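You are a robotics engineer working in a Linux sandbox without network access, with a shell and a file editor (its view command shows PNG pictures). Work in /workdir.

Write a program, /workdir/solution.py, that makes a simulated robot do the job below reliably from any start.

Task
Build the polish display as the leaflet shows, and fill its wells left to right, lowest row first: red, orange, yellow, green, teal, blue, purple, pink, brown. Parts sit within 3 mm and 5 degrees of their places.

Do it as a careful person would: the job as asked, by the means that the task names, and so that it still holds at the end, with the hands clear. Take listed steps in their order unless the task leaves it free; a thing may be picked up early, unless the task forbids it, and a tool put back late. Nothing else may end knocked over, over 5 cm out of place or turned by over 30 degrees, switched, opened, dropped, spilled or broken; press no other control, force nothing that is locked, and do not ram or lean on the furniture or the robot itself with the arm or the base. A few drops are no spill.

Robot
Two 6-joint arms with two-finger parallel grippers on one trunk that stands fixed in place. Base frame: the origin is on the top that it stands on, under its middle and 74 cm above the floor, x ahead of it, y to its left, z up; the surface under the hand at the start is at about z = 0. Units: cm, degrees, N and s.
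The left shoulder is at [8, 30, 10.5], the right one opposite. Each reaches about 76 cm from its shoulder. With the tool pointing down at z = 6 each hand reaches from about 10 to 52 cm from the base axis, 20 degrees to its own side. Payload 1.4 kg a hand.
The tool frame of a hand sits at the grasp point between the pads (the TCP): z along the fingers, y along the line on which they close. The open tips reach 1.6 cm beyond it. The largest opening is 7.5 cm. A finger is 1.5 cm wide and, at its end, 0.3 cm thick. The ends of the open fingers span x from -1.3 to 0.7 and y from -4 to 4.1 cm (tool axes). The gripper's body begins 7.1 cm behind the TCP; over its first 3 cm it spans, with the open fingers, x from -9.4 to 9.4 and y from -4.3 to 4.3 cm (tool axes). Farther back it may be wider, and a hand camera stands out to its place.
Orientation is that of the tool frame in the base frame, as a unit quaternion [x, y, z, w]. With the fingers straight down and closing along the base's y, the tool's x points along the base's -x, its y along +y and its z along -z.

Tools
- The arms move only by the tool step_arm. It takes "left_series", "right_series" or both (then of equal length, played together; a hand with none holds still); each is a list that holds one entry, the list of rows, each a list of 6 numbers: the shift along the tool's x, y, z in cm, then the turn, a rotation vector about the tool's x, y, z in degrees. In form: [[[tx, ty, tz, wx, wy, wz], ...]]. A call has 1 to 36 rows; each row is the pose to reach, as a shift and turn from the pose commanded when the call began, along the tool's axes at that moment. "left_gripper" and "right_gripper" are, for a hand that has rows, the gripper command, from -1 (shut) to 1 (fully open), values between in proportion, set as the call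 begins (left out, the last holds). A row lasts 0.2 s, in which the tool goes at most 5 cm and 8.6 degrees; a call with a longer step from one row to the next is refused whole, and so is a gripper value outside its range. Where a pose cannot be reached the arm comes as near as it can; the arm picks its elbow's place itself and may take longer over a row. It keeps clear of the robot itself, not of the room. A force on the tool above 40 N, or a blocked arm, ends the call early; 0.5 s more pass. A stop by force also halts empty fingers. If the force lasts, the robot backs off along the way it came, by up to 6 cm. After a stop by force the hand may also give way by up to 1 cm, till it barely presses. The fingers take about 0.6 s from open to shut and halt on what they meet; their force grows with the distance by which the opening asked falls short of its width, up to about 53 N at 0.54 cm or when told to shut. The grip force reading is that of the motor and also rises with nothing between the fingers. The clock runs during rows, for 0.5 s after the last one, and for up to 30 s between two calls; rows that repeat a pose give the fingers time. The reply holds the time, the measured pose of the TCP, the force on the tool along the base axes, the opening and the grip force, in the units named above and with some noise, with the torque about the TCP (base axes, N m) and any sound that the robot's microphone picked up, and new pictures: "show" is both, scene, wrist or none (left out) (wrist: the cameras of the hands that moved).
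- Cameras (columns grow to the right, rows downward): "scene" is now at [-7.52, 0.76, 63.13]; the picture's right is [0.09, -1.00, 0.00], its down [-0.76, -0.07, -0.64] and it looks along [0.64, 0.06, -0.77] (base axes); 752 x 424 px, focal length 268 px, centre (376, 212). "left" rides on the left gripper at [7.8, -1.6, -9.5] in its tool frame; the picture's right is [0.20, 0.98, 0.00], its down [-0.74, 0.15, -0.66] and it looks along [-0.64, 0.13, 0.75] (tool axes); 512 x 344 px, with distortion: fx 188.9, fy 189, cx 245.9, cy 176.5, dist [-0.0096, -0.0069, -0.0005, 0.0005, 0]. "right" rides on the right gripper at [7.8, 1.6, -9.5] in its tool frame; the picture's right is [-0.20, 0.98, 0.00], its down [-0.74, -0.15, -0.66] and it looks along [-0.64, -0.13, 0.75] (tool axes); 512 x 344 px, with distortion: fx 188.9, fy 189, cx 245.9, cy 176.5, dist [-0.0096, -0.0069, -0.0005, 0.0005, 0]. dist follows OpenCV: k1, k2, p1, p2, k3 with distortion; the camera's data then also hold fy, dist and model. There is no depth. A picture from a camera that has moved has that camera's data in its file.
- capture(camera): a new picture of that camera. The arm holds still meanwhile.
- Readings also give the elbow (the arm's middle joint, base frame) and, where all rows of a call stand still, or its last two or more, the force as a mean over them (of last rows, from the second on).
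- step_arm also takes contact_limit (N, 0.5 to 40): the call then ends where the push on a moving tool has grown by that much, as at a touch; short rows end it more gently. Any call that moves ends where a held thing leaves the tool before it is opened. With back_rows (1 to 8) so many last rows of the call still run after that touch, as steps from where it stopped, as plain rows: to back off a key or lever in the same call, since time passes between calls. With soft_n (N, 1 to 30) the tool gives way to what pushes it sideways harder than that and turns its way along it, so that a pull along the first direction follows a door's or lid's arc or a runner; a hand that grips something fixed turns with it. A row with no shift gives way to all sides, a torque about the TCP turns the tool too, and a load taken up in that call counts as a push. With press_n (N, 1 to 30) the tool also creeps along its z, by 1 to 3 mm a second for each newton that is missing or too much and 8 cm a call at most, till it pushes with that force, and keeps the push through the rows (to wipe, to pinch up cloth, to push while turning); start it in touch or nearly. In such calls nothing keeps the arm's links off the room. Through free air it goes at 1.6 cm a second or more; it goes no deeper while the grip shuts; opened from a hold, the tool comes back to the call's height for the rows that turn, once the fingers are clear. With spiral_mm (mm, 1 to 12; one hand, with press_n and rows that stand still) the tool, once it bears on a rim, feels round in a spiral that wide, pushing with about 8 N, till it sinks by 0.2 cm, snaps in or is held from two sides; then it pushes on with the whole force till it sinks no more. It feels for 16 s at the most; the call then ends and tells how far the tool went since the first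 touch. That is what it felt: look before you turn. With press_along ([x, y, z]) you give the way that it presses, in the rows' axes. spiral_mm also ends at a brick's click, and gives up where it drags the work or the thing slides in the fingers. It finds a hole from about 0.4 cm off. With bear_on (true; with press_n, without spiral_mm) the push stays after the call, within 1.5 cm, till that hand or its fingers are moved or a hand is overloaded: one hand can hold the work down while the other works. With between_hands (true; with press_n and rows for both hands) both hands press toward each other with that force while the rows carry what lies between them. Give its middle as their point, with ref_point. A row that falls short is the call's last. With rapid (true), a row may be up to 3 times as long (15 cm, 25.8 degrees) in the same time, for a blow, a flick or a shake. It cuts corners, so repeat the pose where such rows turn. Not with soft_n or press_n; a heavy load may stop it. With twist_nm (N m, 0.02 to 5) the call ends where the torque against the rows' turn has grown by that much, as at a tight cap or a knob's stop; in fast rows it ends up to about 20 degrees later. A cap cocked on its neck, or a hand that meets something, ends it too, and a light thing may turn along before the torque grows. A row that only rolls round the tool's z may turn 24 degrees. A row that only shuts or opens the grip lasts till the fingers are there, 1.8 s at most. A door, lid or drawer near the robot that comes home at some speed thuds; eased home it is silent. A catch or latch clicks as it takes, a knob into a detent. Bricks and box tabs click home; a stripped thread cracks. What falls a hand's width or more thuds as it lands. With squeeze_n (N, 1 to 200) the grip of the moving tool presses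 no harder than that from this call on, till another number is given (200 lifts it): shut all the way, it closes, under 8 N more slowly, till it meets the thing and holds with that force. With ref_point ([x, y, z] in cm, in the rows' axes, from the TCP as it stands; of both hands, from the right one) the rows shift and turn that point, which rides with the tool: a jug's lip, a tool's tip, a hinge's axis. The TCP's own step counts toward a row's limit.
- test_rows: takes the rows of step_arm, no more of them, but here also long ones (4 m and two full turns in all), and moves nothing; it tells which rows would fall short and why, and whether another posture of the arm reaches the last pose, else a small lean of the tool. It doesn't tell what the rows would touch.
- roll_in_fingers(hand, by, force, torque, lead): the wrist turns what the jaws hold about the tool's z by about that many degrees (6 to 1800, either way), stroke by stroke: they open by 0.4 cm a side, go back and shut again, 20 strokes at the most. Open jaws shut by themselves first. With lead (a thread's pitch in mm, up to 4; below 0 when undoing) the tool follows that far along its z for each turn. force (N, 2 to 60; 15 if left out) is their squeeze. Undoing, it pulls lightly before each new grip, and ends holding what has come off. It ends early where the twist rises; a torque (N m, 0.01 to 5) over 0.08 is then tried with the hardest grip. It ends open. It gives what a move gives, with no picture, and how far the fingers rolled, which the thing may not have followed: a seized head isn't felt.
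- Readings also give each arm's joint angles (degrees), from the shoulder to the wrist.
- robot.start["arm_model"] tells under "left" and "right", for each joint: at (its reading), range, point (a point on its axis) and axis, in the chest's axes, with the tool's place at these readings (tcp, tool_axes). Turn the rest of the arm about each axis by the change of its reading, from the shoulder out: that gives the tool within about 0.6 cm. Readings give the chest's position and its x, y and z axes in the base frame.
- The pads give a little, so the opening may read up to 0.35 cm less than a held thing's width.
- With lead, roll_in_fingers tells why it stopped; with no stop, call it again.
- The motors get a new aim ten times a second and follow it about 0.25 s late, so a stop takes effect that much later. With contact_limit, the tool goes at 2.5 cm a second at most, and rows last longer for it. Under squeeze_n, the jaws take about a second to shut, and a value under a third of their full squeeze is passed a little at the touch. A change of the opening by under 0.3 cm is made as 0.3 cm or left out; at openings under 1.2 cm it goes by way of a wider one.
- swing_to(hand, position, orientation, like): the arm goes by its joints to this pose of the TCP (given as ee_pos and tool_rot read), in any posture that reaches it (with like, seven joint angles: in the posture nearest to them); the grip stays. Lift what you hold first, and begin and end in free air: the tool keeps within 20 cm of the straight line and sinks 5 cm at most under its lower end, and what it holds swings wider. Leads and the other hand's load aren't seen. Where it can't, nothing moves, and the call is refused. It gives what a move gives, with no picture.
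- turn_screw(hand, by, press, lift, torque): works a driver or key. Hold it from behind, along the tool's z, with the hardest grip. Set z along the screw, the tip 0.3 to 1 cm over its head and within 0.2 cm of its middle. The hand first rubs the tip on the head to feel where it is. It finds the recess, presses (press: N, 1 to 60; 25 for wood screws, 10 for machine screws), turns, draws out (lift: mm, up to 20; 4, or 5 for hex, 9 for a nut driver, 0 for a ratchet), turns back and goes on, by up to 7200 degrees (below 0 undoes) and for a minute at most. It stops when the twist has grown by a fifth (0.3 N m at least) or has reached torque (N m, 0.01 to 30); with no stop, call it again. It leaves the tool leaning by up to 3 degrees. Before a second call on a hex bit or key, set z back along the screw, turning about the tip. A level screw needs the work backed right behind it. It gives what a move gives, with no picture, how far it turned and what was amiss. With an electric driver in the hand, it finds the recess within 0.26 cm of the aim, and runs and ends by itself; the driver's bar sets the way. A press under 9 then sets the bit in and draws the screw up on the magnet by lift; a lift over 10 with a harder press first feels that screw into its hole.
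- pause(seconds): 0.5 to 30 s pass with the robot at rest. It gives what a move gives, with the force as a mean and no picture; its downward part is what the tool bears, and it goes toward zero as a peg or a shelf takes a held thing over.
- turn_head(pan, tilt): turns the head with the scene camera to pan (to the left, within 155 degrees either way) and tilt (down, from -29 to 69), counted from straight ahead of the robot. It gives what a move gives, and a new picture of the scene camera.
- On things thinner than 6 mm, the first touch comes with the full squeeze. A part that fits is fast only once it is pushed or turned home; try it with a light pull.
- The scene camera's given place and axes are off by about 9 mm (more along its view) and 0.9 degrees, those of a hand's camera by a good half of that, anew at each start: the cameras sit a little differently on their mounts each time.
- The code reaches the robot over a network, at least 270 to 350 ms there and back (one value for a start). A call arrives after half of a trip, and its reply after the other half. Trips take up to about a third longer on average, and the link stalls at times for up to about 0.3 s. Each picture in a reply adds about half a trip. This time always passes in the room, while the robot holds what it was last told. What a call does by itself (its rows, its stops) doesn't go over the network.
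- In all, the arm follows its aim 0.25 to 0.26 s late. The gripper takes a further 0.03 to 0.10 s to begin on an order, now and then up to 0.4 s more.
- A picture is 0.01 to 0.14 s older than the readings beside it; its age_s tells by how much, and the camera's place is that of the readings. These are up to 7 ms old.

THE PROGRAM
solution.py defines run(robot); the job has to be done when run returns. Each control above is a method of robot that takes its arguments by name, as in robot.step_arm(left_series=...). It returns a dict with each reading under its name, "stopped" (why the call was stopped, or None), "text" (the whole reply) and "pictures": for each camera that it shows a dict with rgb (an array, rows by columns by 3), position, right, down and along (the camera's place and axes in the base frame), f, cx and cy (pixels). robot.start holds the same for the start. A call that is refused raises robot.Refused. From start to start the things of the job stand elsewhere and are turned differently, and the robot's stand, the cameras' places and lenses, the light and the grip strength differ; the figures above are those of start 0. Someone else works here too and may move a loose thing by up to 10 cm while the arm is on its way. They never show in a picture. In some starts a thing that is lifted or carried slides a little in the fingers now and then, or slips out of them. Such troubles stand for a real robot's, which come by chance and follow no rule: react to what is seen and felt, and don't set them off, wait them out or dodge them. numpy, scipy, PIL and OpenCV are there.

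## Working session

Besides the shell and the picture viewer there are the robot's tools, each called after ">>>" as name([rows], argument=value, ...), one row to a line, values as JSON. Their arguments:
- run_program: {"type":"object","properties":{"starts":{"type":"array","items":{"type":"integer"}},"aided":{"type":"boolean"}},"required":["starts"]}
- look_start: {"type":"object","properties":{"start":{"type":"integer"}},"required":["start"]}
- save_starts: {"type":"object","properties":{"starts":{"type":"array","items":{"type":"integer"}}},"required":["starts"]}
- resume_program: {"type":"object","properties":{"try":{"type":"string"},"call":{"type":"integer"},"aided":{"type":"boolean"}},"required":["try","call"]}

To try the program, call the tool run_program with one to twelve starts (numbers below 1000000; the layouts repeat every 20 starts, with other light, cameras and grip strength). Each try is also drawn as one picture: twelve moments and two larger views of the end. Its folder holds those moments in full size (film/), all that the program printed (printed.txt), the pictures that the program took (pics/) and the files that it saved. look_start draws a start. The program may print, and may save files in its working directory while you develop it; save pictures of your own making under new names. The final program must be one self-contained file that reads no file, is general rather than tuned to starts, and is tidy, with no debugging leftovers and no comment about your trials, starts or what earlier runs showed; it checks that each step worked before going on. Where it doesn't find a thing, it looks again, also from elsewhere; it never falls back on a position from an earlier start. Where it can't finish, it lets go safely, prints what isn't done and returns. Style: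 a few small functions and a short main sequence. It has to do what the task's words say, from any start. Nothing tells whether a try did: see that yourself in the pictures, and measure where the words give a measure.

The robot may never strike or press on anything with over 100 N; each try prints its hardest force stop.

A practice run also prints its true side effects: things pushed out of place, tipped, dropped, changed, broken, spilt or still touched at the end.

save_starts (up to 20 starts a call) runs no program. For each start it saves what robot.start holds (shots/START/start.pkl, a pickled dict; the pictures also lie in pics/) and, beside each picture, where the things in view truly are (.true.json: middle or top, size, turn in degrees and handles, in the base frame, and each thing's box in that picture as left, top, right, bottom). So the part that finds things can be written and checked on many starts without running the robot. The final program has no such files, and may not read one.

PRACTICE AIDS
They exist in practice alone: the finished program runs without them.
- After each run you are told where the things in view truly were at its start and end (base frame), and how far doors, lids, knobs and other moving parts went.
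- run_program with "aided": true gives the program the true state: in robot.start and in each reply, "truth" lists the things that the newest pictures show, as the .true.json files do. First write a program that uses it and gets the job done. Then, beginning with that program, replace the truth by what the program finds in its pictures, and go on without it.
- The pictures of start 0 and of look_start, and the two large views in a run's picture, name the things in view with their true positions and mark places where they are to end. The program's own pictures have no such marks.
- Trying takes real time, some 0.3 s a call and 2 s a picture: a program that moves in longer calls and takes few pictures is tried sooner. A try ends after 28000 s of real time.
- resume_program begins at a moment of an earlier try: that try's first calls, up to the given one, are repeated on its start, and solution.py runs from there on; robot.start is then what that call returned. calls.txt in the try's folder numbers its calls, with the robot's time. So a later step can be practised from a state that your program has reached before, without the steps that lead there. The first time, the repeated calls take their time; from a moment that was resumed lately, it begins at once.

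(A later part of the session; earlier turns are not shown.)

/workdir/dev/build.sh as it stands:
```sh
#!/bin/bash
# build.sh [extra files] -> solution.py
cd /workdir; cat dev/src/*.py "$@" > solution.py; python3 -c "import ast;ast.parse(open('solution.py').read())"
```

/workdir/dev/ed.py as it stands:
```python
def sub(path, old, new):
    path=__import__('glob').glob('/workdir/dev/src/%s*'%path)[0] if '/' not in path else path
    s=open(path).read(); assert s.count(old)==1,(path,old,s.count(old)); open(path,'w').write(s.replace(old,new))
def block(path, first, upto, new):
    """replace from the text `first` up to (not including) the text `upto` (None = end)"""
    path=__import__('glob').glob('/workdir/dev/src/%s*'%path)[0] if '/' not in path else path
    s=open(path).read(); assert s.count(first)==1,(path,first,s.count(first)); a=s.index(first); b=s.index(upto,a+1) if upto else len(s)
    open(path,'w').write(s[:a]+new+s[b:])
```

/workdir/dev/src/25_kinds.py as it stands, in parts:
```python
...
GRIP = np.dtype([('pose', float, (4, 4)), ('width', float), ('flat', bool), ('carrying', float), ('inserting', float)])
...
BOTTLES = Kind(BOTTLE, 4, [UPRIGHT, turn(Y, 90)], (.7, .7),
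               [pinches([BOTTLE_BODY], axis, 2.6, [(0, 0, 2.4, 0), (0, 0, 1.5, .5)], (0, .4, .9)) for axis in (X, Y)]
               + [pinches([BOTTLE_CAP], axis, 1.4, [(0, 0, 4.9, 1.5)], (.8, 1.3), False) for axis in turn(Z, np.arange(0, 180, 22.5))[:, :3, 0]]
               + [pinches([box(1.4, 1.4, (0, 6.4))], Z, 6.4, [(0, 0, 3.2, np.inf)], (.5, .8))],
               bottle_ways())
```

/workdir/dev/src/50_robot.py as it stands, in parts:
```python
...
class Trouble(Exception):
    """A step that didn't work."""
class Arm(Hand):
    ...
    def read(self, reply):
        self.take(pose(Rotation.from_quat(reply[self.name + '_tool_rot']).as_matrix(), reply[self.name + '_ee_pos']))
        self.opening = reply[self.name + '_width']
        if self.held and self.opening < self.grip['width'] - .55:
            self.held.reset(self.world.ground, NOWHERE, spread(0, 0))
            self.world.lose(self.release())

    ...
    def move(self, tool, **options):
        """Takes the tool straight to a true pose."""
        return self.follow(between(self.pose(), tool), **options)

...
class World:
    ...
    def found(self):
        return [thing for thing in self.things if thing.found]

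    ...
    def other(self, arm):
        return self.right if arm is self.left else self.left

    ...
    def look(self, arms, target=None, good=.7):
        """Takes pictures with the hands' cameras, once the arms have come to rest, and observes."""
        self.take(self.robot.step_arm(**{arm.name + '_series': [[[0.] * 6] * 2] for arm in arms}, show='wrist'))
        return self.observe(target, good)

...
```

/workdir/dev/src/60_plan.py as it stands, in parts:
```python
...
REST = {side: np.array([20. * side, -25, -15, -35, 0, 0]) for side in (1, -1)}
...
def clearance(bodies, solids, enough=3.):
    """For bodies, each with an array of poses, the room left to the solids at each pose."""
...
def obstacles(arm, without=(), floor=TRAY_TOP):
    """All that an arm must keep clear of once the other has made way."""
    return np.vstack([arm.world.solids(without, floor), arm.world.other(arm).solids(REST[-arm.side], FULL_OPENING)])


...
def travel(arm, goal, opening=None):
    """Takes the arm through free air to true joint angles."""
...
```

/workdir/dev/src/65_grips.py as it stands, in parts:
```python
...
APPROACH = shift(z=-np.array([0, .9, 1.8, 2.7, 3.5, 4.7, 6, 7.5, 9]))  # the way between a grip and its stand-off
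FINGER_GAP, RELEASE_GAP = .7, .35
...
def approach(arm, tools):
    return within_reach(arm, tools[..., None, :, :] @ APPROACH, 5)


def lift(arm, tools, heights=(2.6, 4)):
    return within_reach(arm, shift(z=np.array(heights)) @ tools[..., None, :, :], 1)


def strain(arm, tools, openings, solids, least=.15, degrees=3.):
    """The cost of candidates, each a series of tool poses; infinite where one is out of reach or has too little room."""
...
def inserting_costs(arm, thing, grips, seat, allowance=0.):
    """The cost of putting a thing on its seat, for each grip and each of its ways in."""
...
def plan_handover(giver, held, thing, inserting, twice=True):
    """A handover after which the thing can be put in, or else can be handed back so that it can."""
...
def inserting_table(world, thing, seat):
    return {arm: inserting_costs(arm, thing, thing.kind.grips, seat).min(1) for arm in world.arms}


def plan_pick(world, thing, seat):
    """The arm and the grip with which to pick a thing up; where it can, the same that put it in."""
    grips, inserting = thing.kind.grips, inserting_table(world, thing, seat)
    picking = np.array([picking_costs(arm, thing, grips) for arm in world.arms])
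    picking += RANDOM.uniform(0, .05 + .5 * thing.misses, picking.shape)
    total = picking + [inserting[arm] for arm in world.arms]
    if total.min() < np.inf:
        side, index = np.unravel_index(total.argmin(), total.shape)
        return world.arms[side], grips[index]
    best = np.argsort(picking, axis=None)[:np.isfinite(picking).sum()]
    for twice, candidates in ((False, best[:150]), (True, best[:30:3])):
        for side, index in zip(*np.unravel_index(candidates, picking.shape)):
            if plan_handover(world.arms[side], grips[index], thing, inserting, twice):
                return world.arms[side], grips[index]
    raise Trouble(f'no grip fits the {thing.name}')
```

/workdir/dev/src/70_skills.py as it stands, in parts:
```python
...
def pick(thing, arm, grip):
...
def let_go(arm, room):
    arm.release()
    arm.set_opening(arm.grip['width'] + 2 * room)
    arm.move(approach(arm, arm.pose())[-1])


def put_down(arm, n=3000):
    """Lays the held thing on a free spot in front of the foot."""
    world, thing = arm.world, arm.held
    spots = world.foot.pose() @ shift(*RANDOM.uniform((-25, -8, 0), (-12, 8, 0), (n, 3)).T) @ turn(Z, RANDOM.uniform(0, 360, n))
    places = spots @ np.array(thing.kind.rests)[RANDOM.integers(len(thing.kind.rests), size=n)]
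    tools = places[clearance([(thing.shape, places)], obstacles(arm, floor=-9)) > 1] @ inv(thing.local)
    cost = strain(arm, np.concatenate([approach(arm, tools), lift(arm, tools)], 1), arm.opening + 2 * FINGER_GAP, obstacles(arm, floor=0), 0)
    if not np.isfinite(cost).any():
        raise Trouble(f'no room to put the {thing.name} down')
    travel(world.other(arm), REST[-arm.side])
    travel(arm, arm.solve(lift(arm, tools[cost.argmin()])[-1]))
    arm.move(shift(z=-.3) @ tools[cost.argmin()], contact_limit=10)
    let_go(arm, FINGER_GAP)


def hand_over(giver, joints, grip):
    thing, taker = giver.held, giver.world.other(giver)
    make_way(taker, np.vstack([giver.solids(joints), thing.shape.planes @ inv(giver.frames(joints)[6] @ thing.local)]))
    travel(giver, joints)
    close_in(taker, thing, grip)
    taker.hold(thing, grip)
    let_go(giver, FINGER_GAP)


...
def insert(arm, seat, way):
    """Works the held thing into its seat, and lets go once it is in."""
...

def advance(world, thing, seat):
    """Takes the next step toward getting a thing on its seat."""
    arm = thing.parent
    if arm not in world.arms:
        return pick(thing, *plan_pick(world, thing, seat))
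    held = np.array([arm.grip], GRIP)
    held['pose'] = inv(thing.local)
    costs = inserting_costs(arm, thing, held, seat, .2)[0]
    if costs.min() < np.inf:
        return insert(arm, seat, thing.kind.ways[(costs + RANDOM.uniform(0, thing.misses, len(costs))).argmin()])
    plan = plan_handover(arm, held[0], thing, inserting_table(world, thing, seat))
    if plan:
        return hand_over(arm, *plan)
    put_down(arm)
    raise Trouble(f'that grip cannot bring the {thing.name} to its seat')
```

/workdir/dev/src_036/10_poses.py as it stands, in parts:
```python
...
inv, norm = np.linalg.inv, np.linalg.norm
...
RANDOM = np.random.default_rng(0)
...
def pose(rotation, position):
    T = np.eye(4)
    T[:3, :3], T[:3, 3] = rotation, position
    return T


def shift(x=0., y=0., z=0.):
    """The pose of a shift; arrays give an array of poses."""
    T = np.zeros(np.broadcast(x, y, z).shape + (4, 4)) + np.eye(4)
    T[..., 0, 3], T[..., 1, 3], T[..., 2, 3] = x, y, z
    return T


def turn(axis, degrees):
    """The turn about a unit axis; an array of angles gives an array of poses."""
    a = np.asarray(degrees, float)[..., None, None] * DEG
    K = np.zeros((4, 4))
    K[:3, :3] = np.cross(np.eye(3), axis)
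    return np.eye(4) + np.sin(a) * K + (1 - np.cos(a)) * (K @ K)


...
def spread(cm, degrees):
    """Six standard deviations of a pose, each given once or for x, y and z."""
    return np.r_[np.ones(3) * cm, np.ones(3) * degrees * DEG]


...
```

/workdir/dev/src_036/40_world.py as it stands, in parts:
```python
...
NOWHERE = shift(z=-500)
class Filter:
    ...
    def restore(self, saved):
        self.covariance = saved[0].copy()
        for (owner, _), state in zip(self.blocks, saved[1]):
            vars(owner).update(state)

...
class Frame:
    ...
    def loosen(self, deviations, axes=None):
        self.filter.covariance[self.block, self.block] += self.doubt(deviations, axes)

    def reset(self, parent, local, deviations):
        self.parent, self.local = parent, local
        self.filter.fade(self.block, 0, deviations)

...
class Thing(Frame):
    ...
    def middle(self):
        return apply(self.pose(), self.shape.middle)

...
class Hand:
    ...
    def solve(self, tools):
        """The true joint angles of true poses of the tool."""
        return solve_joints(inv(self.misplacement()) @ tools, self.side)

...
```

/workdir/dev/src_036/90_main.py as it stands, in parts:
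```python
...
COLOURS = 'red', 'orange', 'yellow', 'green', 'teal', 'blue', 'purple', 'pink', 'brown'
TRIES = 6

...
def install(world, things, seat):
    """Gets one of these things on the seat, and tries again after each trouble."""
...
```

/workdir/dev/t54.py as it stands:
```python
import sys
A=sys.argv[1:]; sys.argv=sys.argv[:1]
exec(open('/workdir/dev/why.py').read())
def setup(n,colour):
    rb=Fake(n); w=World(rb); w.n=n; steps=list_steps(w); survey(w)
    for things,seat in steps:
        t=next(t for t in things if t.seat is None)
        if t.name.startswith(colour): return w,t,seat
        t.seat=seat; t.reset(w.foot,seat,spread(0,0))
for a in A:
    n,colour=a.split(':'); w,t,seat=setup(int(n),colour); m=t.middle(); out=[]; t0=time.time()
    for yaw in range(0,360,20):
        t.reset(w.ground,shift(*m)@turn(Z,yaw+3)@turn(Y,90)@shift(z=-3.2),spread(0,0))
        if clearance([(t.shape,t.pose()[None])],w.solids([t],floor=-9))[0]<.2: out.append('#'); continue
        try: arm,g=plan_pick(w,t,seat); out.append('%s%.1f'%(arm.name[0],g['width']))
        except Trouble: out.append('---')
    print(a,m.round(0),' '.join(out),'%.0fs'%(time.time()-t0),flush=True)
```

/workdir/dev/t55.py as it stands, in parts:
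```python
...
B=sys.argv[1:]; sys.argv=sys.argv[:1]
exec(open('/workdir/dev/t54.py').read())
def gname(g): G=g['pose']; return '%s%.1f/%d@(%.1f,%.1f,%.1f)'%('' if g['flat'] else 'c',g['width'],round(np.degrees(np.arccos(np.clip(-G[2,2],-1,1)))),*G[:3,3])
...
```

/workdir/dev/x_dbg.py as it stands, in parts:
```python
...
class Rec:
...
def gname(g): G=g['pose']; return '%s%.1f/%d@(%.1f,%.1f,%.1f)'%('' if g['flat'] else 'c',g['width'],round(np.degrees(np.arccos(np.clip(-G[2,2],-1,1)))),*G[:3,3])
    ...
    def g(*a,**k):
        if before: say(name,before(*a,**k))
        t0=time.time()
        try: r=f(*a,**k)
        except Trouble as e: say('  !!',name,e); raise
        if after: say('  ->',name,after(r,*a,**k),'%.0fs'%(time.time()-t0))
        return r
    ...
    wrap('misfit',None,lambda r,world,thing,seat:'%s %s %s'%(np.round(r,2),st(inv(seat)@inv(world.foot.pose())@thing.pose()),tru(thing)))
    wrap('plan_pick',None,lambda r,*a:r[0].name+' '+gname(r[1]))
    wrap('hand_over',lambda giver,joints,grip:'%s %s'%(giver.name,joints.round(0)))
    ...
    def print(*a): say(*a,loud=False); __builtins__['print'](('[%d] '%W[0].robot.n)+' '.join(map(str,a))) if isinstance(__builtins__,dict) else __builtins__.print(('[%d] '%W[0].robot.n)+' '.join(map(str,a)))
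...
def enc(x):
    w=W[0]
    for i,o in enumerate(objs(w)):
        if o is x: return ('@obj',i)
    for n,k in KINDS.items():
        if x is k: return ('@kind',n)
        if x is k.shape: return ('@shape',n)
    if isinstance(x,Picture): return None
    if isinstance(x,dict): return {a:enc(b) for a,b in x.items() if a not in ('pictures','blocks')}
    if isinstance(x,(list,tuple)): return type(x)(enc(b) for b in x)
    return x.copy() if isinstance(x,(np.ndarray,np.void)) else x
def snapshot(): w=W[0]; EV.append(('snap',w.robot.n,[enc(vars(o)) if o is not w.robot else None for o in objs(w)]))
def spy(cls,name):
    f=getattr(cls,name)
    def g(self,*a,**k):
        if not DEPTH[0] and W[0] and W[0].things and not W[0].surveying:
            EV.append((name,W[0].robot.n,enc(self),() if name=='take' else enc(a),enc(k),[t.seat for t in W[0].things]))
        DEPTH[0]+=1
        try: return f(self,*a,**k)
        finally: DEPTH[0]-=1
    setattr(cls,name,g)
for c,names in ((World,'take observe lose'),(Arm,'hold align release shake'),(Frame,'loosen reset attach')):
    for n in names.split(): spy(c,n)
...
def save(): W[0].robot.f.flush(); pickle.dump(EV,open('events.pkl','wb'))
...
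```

```bash
cd /workdir && python3 - <<'E'
exec(open('dev/ed.py').read())
sub('65','''    """The arm and the grip with which to pick a thing up; where it can, the same that put it in."""''','''    """The arm and the grip with which to pick a thing up, where it can the same that put it in; None if no grip fits."""''')
sub('65',"""    raise Trouble(f'no grip fits the {thing.name}')
""",'''    return None


def find_blocker(world, thing, seat):
    """A loose bottle that has to go before a grip fits a thing; None if there is none."""
    bottles = [other for other in world.found() if other.kind is BOTTLES and other.seat is None and other is not thing]
    before, blocker = world.filter.save(), None
    for bottle in sorted(bottles, key=lambda other: norm(other.middle() - thing.middle()))[:5]:
        bottle.local = NOWHERE
        if plan_pick(world, thing, seat):
            blocker = bottle
            break
    world.filter.restore(before)
    return blocker
''')
block('70',"def advance(",None,'''def fetch(world, thing, seat):
    """Picks a thing up, or else a bottle that is in its way."""
    plan = plan_pick(world, thing, seat)
    if plan:
        return pick(thing, *plan)
    blocker = find_blocker(world, thing, seat)
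    plan = blocker and plan_pick(world, blocker, seat)
    if not plan:
        raise Trouble(f'no grip fits the {thing.name}')
    pick(blocker, *plan)
    raise Trouble(f'the {blocker.name} has to make way for the {thing.name}')


def advance(world, thing, seat):
    """Takes the next step toward getting a thing on its seat."""
    for arm in world.arms:
        if arm.held not in (None, thing):
            put_down(arm)
    arm = thing.parent
    if arm not in world.arms:
        return fetch(world, thing, seat)
    held = np.array([arm.grip], GRIP)
    held['pose'] = inv(thing.local)
    costs = inserting_costs(arm, thing, held, seat, .2)[0]
    if costs.min() < np.inf:
        return insert(arm, seat, thing.kind.ways[(costs + RANDOM.uniform(0, thing.misses, len(costs))).argmin()])
    plan = plan_handover(arm, held[0], thing, inserting_table(world, thing, seat))
    if plan:
        return hand_over(arm, *plan)
    put_down(arm)
    raise Trouble(f'that grip cannot bring the {thing.name} to its seat')
''')
block('70',"def put_down(","def hand_over(",'''def put_down(arm, n=6000):
    """Sets the held thing on a free spot in front of the foot, upright if it can."""
    world, thing = arm.world, arm.held
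    spots = world.foot.pose() @ shift(*RANDOM.uniform((-25, -8, 0), (-12, 8, 0), (n, 3)).T) @ turn(Z, RANDOM.uniform(0, 360, n))
    places = spots @ np.array(thing.kind.rests)[RANDOM.integers(len(thing.kind.rests), size=n)]
    places = places[clearance([(thing.shape, places)], obstacles(arm, floor=-9)) > 1]
    tools = places @ inv(thing.local)
    cost = strain(arm, np.concatenate([approach(arm, tools), lift(arm, tools)], 1), arm.opening + 2 * FINGER_GAP, obstacles(arm, floor=0), 0)
    if not np.isfinite(cost).any():
        raise Trouble(f'no room to put the {thing.name} down')
    place = places[(cost - 5 * places[:, 2, 2]).argmin()]
    travel(world.other(arm), REST[-arm.side])
    travel(arm, arm.solve(lift(arm, place @ inv(thing.local))[-1]))
    world.look([arm], thing)
    arm.move(shift(z=-.2) @ place @ inv(thing.local), contact_limit=10)
    thing.loosen(spread(.2, 2))
    let_go(arm, FINGER_GAP)


''')
sub('90',"TRIES = 6","TRIES = 8")
sub('/workdir/dev/x_dbg.py',"lambda r,*a:r[0].name+' '+gname(r[1]))","lambda r,*a:r and r[0].name+' '+gname(r[1]))")
sub('/workdir/dev/t54.py',"""        try: arm,g=plan_pick(w,t,seat); out.append('%s%.1f'%(arm.name[0],g['width']))
        except Trouble: out.append('---')""","""        p=plan_pick(w,t,seat); out.append('%s%.1f'%(p[0].name[0],p[1]['width']) if p else '---')""")
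E
cat > dev/t56.py <<'E'
import sys
B=sys.argv[1:]; sys.argv=sys.argv[:1]
exec(open('/workdir/dev/t54.py').read())
for a in B:
    n,colour,yaw=a.split(':'); w,t,seat=setup(int(n),colour); m=t.middle(); LOG=[]; t0=time.time()
    t.reset(w.ground,shift(*m)@turn(Z,float(yaw))@turn(Y,90)@shift(z=-3.2),spread(0,0))
    install(w,[t],seat); print(a,LOG,[(x.name,x.middle().round(0),x.pose()[2,2].round(1)) for x in w.things if x.handled and x.seat is None],time.time()-t0)
E
python3 dev/t56.py 13:yellow:103 13:yellow:183 13:yellow:283 11:green:223 2>&1 | cut -c1-220
```

```text
Trying again: the blue bottle has to make way for the yellow bottle.
13:yellow:103 ['R2.6/15@0', 'R6.4/90@1', 'L2.6/45@0'] [('blue bottle', array([15.,  8.,  3.]), np.float64(1.0))] 11.193621158599854
Trying again: the blue bottle has to make way for the yellow bottle.
13:yellow:183 ['R2.6/15@0', 'R2.6/45@0'] [('blue bottle', array([14.,  8.,  3.]), np.float64(1.0))] 9.182840347290039
Trying again: the blue bottle has to make way for the yellow bottle.
13:yellow:283 ['R2.6/15@0', 'R6.4/90@-1', 'L2.6/0@0'] [('blue bottle', array([18.,  8.,  3.]), np.float64(1.0))] 11.056829452514648
Trying again: the blue bottle has to make way for the green bottle.
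11:green:223 ['Lc1.4/60@0', 'R2.6/60@0', 'Lc1.4/45@-0'] [('blue bottle', array([23.,  6.,  3.]), np.float64(1.0))] 8.046618223190308
```

```bash
cd /workdir
dev/build.sh dev/x_dbg.py; df -h /workdir | tail -1; du -sh runs
```

```text
/dev/vda        252G  5.4G   76G   7% /
3.9G	runs
```

>>> run_program(starts=[18,13,14,16], aided=true)

```text
start 18: the program ran to its end; ended at 1458 s after 498 calls; force stops 0; side effects: none; picture: runs/039_start18/film.png
truly, at the start (base frame, cm): marble display foot middle [36.8, 10.7, 0.9], turned -91.0 degrees; stepped side panel middle [35.1, 47.8, 11.0], turned -88.0 degrees; stepped side panel middle [35.3, 42.4, 11.0], turned -88.0 degrees; white display shelf middle [36.0, 27.2, 1.6], turned 2.0 degrees; square red gel bottle middle [55.9, -14.0, 1.3], turned -168.0 degrees; square orange gel bottle middle [28.2, -37.6, 1.3], turned 170.0 degrees; square yellow gel bottle middle [55.9, -27.6, 1.3], turned 170.0 degrees; white display shelf middle [37.3, -10.0, 1.6], turned 0.0 degrees; square green gel bottle middle [40.5, -38.1, 1.3], turned -17.0 degrees; square teal gel bottle middle [16.3, -13.6, 3.2], turned 157.0 degrees; square blue gel bottle middle [39.3, -27.9, 4.0], turned 93.0 degrees; white display shelf middle [37.3, -17.2, 1.6], turned 0.0 degrees; square purple gel bottle middle [45.8, -37.2, 1.3], turned 2.0 degrees; square pink gel bottle middle [32.1, -24.2, 4.0], turned -90.0 degrees; square brown gel bottle middle [21.4, -35.3, 3.2], turned -6.0 degrees; gold front rail middle [35.7, 32.8, 1.7], turned 2.0 degrees
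truly, at the end (base frame, cm): marble display foot middle [36.8, 10.7, 0.9], turned -91.0 degrees; stepped side panel middle [36.7, 1.9, 10.6], turned -91.0 degrees; stepped side panel middle [36.9, 19.5, 10.6], turned -91.0 degrees; white display shelf middle [42.0, 10.7, 11.8], turned -91.0 degrees; square red gel bottle middle [32.0, 15.9, 7.8], turned 89.0 degrees; square orange gel bottle middle [32.0, 10.8, 7.8], turned -91.0 degrees; square yellow gel bottle middle [31.9, 5.5, 7.8], turned 89.0 degrees; white display shelf middle [36.9, 10.7, 8.3], turned 89.0 degrees; square green gel bottle middle [37.0, 15.9, 11.3], turned 90.0 degrees; square teal gel bottle middle [36.9, 10.7, 11.3], turned -90.0 degrees; square blue gel bottle middle [36.9, 5.6, 11.3], turned 179.0 degrees; white display shelf middle [31.9, 10.8, 4.8], turned 89.0 degrees; square purple gel bottle middle [42.0, 15.9, 14.8], turned 90.0 degrees; square pink gel bottle middle [42.0, 10.6, 14.8], turned -1.0 degrees; square brown gel bottle middle [41.9, 5.5, 14.8], turned 91.0 degrees; gold front rail middle [28.4, 10.8, 3.5], turned -91.0 degrees
[498] The display is built and filled.
[498] seated 16 misses 0 clock 1457.9 real 953 MB 374

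start 13: the program ran to its end; ended at 1534 s after 538 calls; force stops 0; side effects: none; picture: runs/039_start13/film.png
truly, at the start (base frame, cm): marble display foot middle [37.4, 13.4, 0.9], turned -96.0 degrees; stepped side panel middle [32.9, 54.5, 11.0], turned -84.0 degrees; stepped side panel middle [33.4, 49.1, 11.0], turned -84.0 degrees; white display shelf middle [34.9, 34.0, 1.6], turned 6.0 degrees; square red gel bottle middle [37.3, -19.2, 4.0], turned -90.0 degrees; square orange gel bottle middle [32.1, -25.4, 4.0], turned -90.0 degrees; square yellow gel bottle middle [56.4, -19.9, 1.3], turned -167.0 degrees; white display shelf middle [37.3, -5.0, 1.6], turned 0.0 degrees; square green gel bottle middle [48.7, -32.8, 1.3], turned -178.0 degrees; square teal gel bottle middle [19.7, -8.3, 3.2], turned -8.0 degrees; square blue gel bottle middle [42.5, -19.2, 4.0], turned -90.0 degrees; white display shelf middle [37.3, -12.2, 1.6], turned 0.0 degrees; square purple gel bottle middle [39.9, -27.6, 4.0], turned -6.0 degrees; square pink gel bottle middle [32.1, -19.2, 4.0], turned -90.0 degrees; square brown gel bottle middle [19.1, -13.5, 3.2], turned 62.0 degrees; gold front rail middle [34.4, 39.5, 1.7], turned 6.0 degrees
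truly, at the end (base frame, cm): marble display foot middle [37.4, 13.4, 0.9], turned -96.0 degrees; stepped side panel middle [36.4, 4.7, 10.6], turned -96.0 degrees; stepped side panel middle [38.4, 22.2, 10.6], turned -96.0 degrees; white display shelf middle [42.5, 12.9, 11.8], turned -97.0 degrees; square red gel bottle middle [33.2, 19.1, 7.8], turned -7.0 degrees; square orange gel bottle middle [32.5, 14.0, 7.8], turned -5.0 degrees; square yellow gel bottle middle [32.0, 8.8, 7.8], turned 84.0 degrees; white display shelf middle [37.5, 13.4, 8.3], turned 83.0 degrees; square green gel bottle middle [38.1, 18.6, 11.3], turned -6.0 degrees; square teal gel bottle middle [37.5, 13.4, 11.3], turned 84.0 degrees; square blue gel bottle middle [36.9, 8.3, 11.3], turned -6.0 degrees; white display shelf middle [32.5, 14.0, 4.8], turned 83.0 degrees; square purple gel bottle middle [43.1, 18.0, 14.8], turned 174.0 degrees; square pink gel bottle middle [42.5, 12.8, 14.8], turned -7.0 degrees; square brown gel bottle middle [41.9, 7.7, 14.8], turned 173.0 degrees; gold front rail middle [29.0, 14.3, 3.5], turned -96.0 degrees
[218] Trying again: the red bottle did not go in.
[263] Trying again: that grip no longer fits the yellow bottle.
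[416] Trying again: that grip cannot bring the purple bottle to its seat.
[538] The display is built and filled.
[538] seated 16 misses 3 clock 1533.7 real 985 MB 385

start 14: the program ran to its end; ended at 1387 s after 460 calls; force stops 0; side effects: none; picture: runs/039_start14/film.png
truly, at the start (base frame, cm): marble display foot middle [36.0, 12.4, 0.9], turned -87.0 degrees; stepped side panel middle [35.3, 53.1, 11.0], turned -89.0 degrees; stepped side panel middle [35.5, 47.7, 11.0], turned -89.0 degrees; white display shelf middle [35.8, 32.5, 1.6], turned 1.0 degrees; square red gel bottle middle [37.3, -19.2, 4.0], turned -90.0 degrees; square orange gel bottle middle [35.8, -26.4, 4.0], turned -146.0 degrees; square yellow gel bottle middle [47.7, -19.2, 4.0], turned -90.0 degrees; white display shelf middle [37.3, -5.0, 1.6], turned 0.0 degrees; square green gel bottle middle [42.5, -25.4, 4.0], turned -90.0 degrees; square teal gel bottle middle [14.7, -21.6, 3.2], turned -162.0 degrees; square blue gel bottle middle [49.9, -27.2, 4.0], turned -45.0 degrees; white display shelf middle [37.3, -12.2, 1.6], turned 0.0 degrees; square purple gel bottle middle [56.7, -12.8, 1.3], turned -113.0 degrees; square pink gel bottle middle [23.7, -31.4, 1.3], turned 79.0 degrees; square brown gel bottle middle [20.5, -22.4, 3.2], turned 37.0 degrees; gold front rail middle [35.7, 38.1, 1.7], turned 1.0 degrees
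truly, at the end (base frame, cm): marble display foot middle [36.0, 12.4, 0.9], turned -87.0 degrees; stepped side panel middle [36.4, 3.6, 10.6], turned -87.0 degrees; stepped side panel middle [35.6, 21.2, 10.6], turned -87.0 degrees; white display shelf middle [41.2, 12.6, 11.8], turned -87.0 degrees; square red gel bottle middle [30.9, 17.4, 7.8], turned 4.0 degrees; square orange gel bottle middle [31.1, 12.2, 7.8], turned -87.0 degrees; square yellow gel bottle middle [31.4, 7.0, 7.8], turned 3.0 degrees; white display shelf middle [36.1, 12.4, 8.3], turned 92.0 degrees; square green gel bottle middle [35.9, 17.6, 11.3], turned 3.0 degrees; square teal gel bottle middle [36.1, 12.4, 11.3], turned -87.0 degrees; square blue gel bottle middle [36.4, 7.2, 11.3], turned 3.0 degrees; white display shelf middle [31.1, 12.2, 4.8], turned 92.0 degrees; square purple gel bottle middle [41.0, 17.8, 14.8], turned 3.0 degrees; square pink gel bottle middle [41.2, 12.7, 14.8], turned 3.0 degrees; square brown gel bottle middle [41.4, 7.4, 14.8], turned 93.0 degrees; gold front rail middle [27.6, 12.0, 3.5], turned -87.0 degrees
[150] Trying again: the rail slipped out of the fingers.
[151] Trying again: the left arm was stopped on its way.
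[460] The display is built and filled.
[460] seated 16 misses 2 clock 1387.2 real 913 MB 414

start 16: the program ran to its end; ended at 1485 s after 497 calls; force stops 0; side effects: none; picture: runs/039_start16/film.png
truly, at the start (base frame, cm): marble display foot middle [34.9, 8.1, 0.9], turned -89.0 degrees; stepped side panel middle [36.8, 49.5, 11.0], turned -95.0 degrees; stepped side panel middle [36.3, 44.1, 11.0], turned -95.0 degrees; white display shelf middle [35.0, 29.0, 1.6], turned -5.0 degrees; square red gel bottle middle [37.3, -24.2, 4.0], turned -90.0 degrees; square orange gel bottle middle [38.4, -38.6, 1.3], turned 32.0 degrees; square yellow gel bottle middle [43.3, -30.7, 4.0], turned -29.0 degrees; white display shelf middle [29.7, -9.6, 1.6], turned 173.0 degrees; square green gel bottle middle [55.6, -31.5, 1.3], turned -91.0 degrees; square teal gel bottle middle [19.9, -35.4, 3.2], turned 57.0 degrees; square blue gel bottle middle [44.5, -23.5, 4.0], turned -90.0 degrees; white display shelf middle [37.3, -17.2, 1.6], turned 0.0 degrees; square purple gel bottle middle [47.0, -10.0, 4.0], turned 119.0 degrees; square pink gel bottle middle [32.1, -24.2, 4.0], turned -90.0 degrees; square brown gel bottle middle [14.9, -13.4, 3.2], turned 23.0 degrees; gold front rail middle [35.5, 34.6, 1.7], turned -5.0 degrees
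truly, at the end (base frame, cm): marble display foot middle [34.9, 8.1, 0.9], turned -89.0 degrees; stepped side panel middle [35.0, -0.7, 10.6], turned -89.0 degrees; stepped side panel middle [34.7, 16.9, 10.6], turned -89.0 degrees; white display shelf middle [40.0, 8.2, 11.8], turned -89.0 degrees; square red gel bottle middle [29.9, 13.2, 7.8], turned 1.0 degrees; square orange gel bottle middle [30.0, 8.0, 7.8], turned -179.0 degrees; square yellow gel bottle middle [30.1, 2.8, 7.8], turned 91.0 degrees; white display shelf middle [35.0, 8.1, 8.3], turned -89.0 degrees; square green gel bottle middle [34.9, 13.3, 11.3], turned 91.0 degrees; square teal gel bottle middle [35.0, 8.1, 11.3], turned 92.0 degrees; square blue gel bottle middle [35.1, 2.9, 11.3], turned 1.0 degrees; white display shelf middle [30.0, 8.0, 4.8], turned 91.0 degrees; square purple gel bottle middle [39.9, 13.4, 14.8], turned -178.0 degrees; square pink gel bottle middle [40.0, 8.2, 14.8], turned 1.0 degrees; square brown gel bottle middle [40.1, 3.0, 14.8], turned 91.0 degrees; gold front rail middle [26.5, 7.9, 3.5], turned -89.0 degrees
[295] Trying again: that grip no longer fits the green bottle.
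[334] Trying again: that grip no longer fits the teal bottle.
[497] The display is built and filled.
[497] seated 16 misses 2 clock 1484.6 real 983 MB 372
```

```bash
cd /workdir; cat > dev/lg.sh <<'E'
#!/bin/bash
# lg.sh RUN from to [all]
if [ -z "$4" ]; then F="detect\|  see\|   target"; else F="detect"; fi
grep -v "$F" /workdir/runs/$1/log.txt | awk -F'[][]' -v a=$2 -v b=$3 '$2>=a && $2<=b' | cut -c1-200
E
chmod +x dev/lg.sh; dev/lg.sh 039_start14 128 175; echo; dev/lg.sh 039_start13 195 275; echo;  dev/lg.sh 039_start13 385 445; echo; dev/lg.sh 039_start16 285 345
```

```text
[138]   -> misfit [0.06 0.2  1.37] [  0.01   0.02   0.1   -2.1    0.31 179.77] T[41.1, 12.7, 11.9] y-87 t1 d[ 1.06 -1.86 -0.1 ] t1 0s
[141]   -> misfit [0.04 0.   0.23] [-0.01  0.03 -0.03 -0.17 -0.06  0.14] T[41.2, 12.7, 11.8] y-87 t0 d[ 0.95 -1.85 -0.12] t0 0s
[141]   -> confirm OK 1s
[141]   -> plan_pick left 1.6/15@(-0.0,0.3,2.2) 0s
[141] close_in left rail 1.6/15@(-0.0,0.3,2.2)
[149]   -> close_in w 1.54 err [-0.13  0.02  0.12  0.37 -0.04 -0.04] T[35.7, 38.1, 1.7] y1 t0 d[ 2.01 -1.72 -0.18] t0 8s
[150] Trying again: the rail slipped out of the fingers.
[150] search
[151] STOP stopped in row 1 (left hand): the held thing left the tool; the commanded pose is now the 
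[151] Trying again: the left arm was stopped on its way.
[151] search
[157]   -> plan_pick left 1.6/15@(-0.0,0.3,1.9) 0s
[157] close_in left rail 1.6/15@(-0.0,0.3,1.9)
[168]   -> close_in w 1.54 err [-0.1  -0.07  0.01 -0.12  0.41 -0.11] T[35.9, 38.7, 1.7] y1 t0 d[ 1.28 -1.66  0.02] t0 11s
[169] insert left rail

[205]   -> close_in w 2.50 err [ 0.11 -0.06  0.    0.21  0.07 -0.03] T[37.2, -19.2, 4.0] y-89 t0 d[-0.05 -0.46  0.02] t0 16s
[206] insert left red bottle
[217]   -> misfit [1.98 1.21 6.66] [ 1.67 -0.74  1.04 -4.85 -1.72 85.22] T[34.4, 18.4, 8.8] y-11 t5 d[ 0.06 -0.24  0.01] t4 0s
[218]   !! insert the red bottle did not go in
[218] Trying again: the red bottle did not go in.
[218] insert left red bottle
[229]   -> misfit [0.17 0.05 0.7 ] [ 0.16  0.    0.01  0.24 -0.16 89.35] T[33.2, 19.1, 7.8] y-7 t0 d[ 0.05 -0.2   0.01] t0 0s
[232]   -> misfit [ 0.07 -0.01  0.11] [ 0.05 -0.01 -0.03 -0.01  0.11 -0.01] T[33.2, 19.1, 7.8] y-7 t0 d[-0.05 -0.19 -0.03] t0 0s
[232]   -> confirm OK 1s
[232]   -> plan_pick right 2.6/30@(0.6,0.0,3.4) 2s
[232] close_in right orange bottle 2.6/30@(0.6,0.0,3.4)
[239]   -> close_in w 2.50 err [-0.03 -0.03 -0.06  0.07  0.22  0.4 ] T[32.1, -25.5, 4.0] y-90 t0 d[-0.18 -0.2  -0.  ] t1 8s
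[240] insert right orange bottle
[253]   -> misfit [ 0.09 -0.    0.6 ] [  0.1    0.04  -0.03   0.2   -0.1  -90.56] T[32.5, 14.1, 7.8] y-5 t1 d[ 0.11 -0.31 -0.03] t0 0s
[256]   -> misfit [0.03 0.01 0.1 ] [-0.    0.02  0.   -0.09 -0.04  0.02] T[32.5, 14.0, 7.8] y-5 t0 d[ 0.02 -0.21 -0.  ] t0 0s
[256]   -> confirm OK 2s
[256]   -> plan_pick right 2.6/105@(-1.1,0.0,1.2) 2s
[256] close_in right yellow bottle 2.6/105@(-1.1,0.0,1.2)
[263]   !! close_in that grip no longer fits the yellow bottle
[263] Trying again: that grip no longer fits the yellow bottle.
[263]   -> plan_pick right 2.6/105@(-1.5,0.0,2.0) 2s
[263] close_in right yellow bottle 2.6/105@(-1.5,0.0,2.0)
[272]   -> close_in w 2.50 err [ 0.06  0.11  0.05 -0.08 -0.05 -0.08] T[54.6, -24.6, 1.3] y-178 t90 d[-0.3  -0.45 -0.13] t91 8s
[273] hand_over right [ 60. -13.  30. -75.   6. -12.]

[392]   -> misfit [ 0.15 -0.01  1.94] [ 0.12  0.11 -0.06 -1.59 -1.32 90.56] T[36.8, 8.3, 11.3] y-6 t1 d[ 0.13 -0.18 -0.09] t1 0s
[395]   -> misfit [0.02 0.02 0.14] [-0.03  0.03  0.02 -0.09 -0.11 -0.01] T[36.9, 8.3, 11.3] y-6 t0 d[-0.03 -0.26 -0.01] t0 0s
[395]   -> confirm OK 2s
[395]   -> plan_pick right c1.4/30@(-0.0,0.4,5.5) 3s
[395] close_in right purple bottle c1.4/30@(-0.0,0.4,5.5)
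[407]   -> close_in w 1.39 err [ 0.31  0.09 -0.02  0.08  0.89 -0.14] T[39.9, -27.6, 4.0] y-7 t1 d[-0.42 -0.24 -0.49] t1 13s
[408] put_down right
[416] Trying again: that grip cannot bring the purple bottle to its seat.
[416]   -> plan_pick left c1.4/15@(-0.2,0.0,5.6) 1s
[416] close_in left purple bottle c1.4/15@(-0.2,0.0,5.6)
[425]   -> close_in w 1.38 err [ 0.11  0.08 -0.06 -0.37  0.19  0.09] T[12.7, 9.9, 3.2] y73 t0 d[-0.28 -0.41 -0.11] t1 13s
[426] insert left purple bottle
[439]   -> misfit [0.26 0.01 0.83] [ 0.22  0.02 -0.03 -0.65 -0.48 -0.15] T[43.1, 18.1, 14.8] y173 t1 d[ 0.16 -0.28 -0.09] t0 0s
[442]   -> misfit [ 0.06 -0.01  0.14] [ 0.05 -0.03 -0.02 -0.06  0.13  0.03] T[43.1, 18.0, 14.8] y173 t0 d[ 0.   -0.25 -0.08] t0 0s
[442]   -> confirm OK 1s
[442]   -> plan_pick left 2.6/45@(-0.8,0.0,3.2) 1s
[442] close_in left pink bottle 2.6/45@(-0.8,0.0,3.2)

[286]   -> misfit [0.08 0.06 0.93] [  0.02   0.04   0.03   0.76   0.09 -90.63] T[30.0, 2.8, 7.8] y91 t0 d[-0.21 -0.39  0.06] t0 0s
[289]   -> misfit [0.01 0.02 0.05] [-0.   -0.    0.01 -0.04  0.02  0.01] T[30.1, 2.8, 7.8] y91 t0 d[-0.31 -0.4   0.05] t0 0s
[289]   -> confirm OK 2s
[289]   -> plan_pick right 2.6/105@(-1.5,0.0,1.1) 2s
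[289] close_in right green bottle 2.6/105@(-1.5,0.0,1.1)
[295]   !! close_in that grip no longer fits the green bottle
[295] Trying again: that grip no longer fits the green bottle.
[295]   -> plan_pick right 2.6/105@(-1.5,0.0,1.1) 2s
[295] close_in right green bottle 2.6/105@(-1.5,0.0,1.1)
[302]   -> close_in w 2.48 err [ 0.06  0.03 -0.08  0.13  0.2  -0.28] T[57.6, -25.9, 1.3] y-90 t91 d[-0.54 -0.73 -0.14] t91 6s
[303] hand_over right [ 11. -42.  48. -76.  56.  22.]
[304] close_in left green bottle 2.6/30@(0.8,0.0,3.7)
[313]   -> close_in w 2.45 err [-0.03  0.04  0.04 -0.09 -0.    0.11] T[29.5, -9.8, 18.2] y-20 t27 d[-0.35 -0.34  0.12] t27 19s
[315] insert left green bottle
[325]   -> misfit [ 0.21 -0.04  1.18] [  0.18   0.04  -0.08   0.3   -0.9  178.98] T[35.0, 13.3, 11.3] y91 t0 d[-0.09 -0.42 -0.09] t0 0s
[328]   -> misfit [ 0.03 -0.03  0.11] [ 0.04  0.01 -0.04 -0.02  0.11 -0.01] T[35.0, 13.3, 11.3] y91 t0 d[-0.24 -0.42 -0.06] t0 0s
[328]   -> confirm OK 2s
[328]   -> plan_pick right 2.6/30@(0.0,-0.6,3.4) 2s
[328] close_in right teal bottle 2.6/30@(0.0,-0.6,3.4)
[334]   !! close_in that grip no longer fits the teal bottle
[334] Trying again: that grip no longer fits the teal bottle.
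[334]   -> plan_pick right c1.4/30@(0.0,-0.4,5.5) 2s
[334] close_in right teal bottle c1.4/30@(0.0,-0.4,5.5)
[341]   -> close_in w 1.37 err [ 0.06  0.02  0.02 -0.14 -0.16  0.23] T[19.9, -35.4, 3.2] y57 t0 d[-0.51 -0.21  0.18] t0 7s
[342] insert right teal bottle
```

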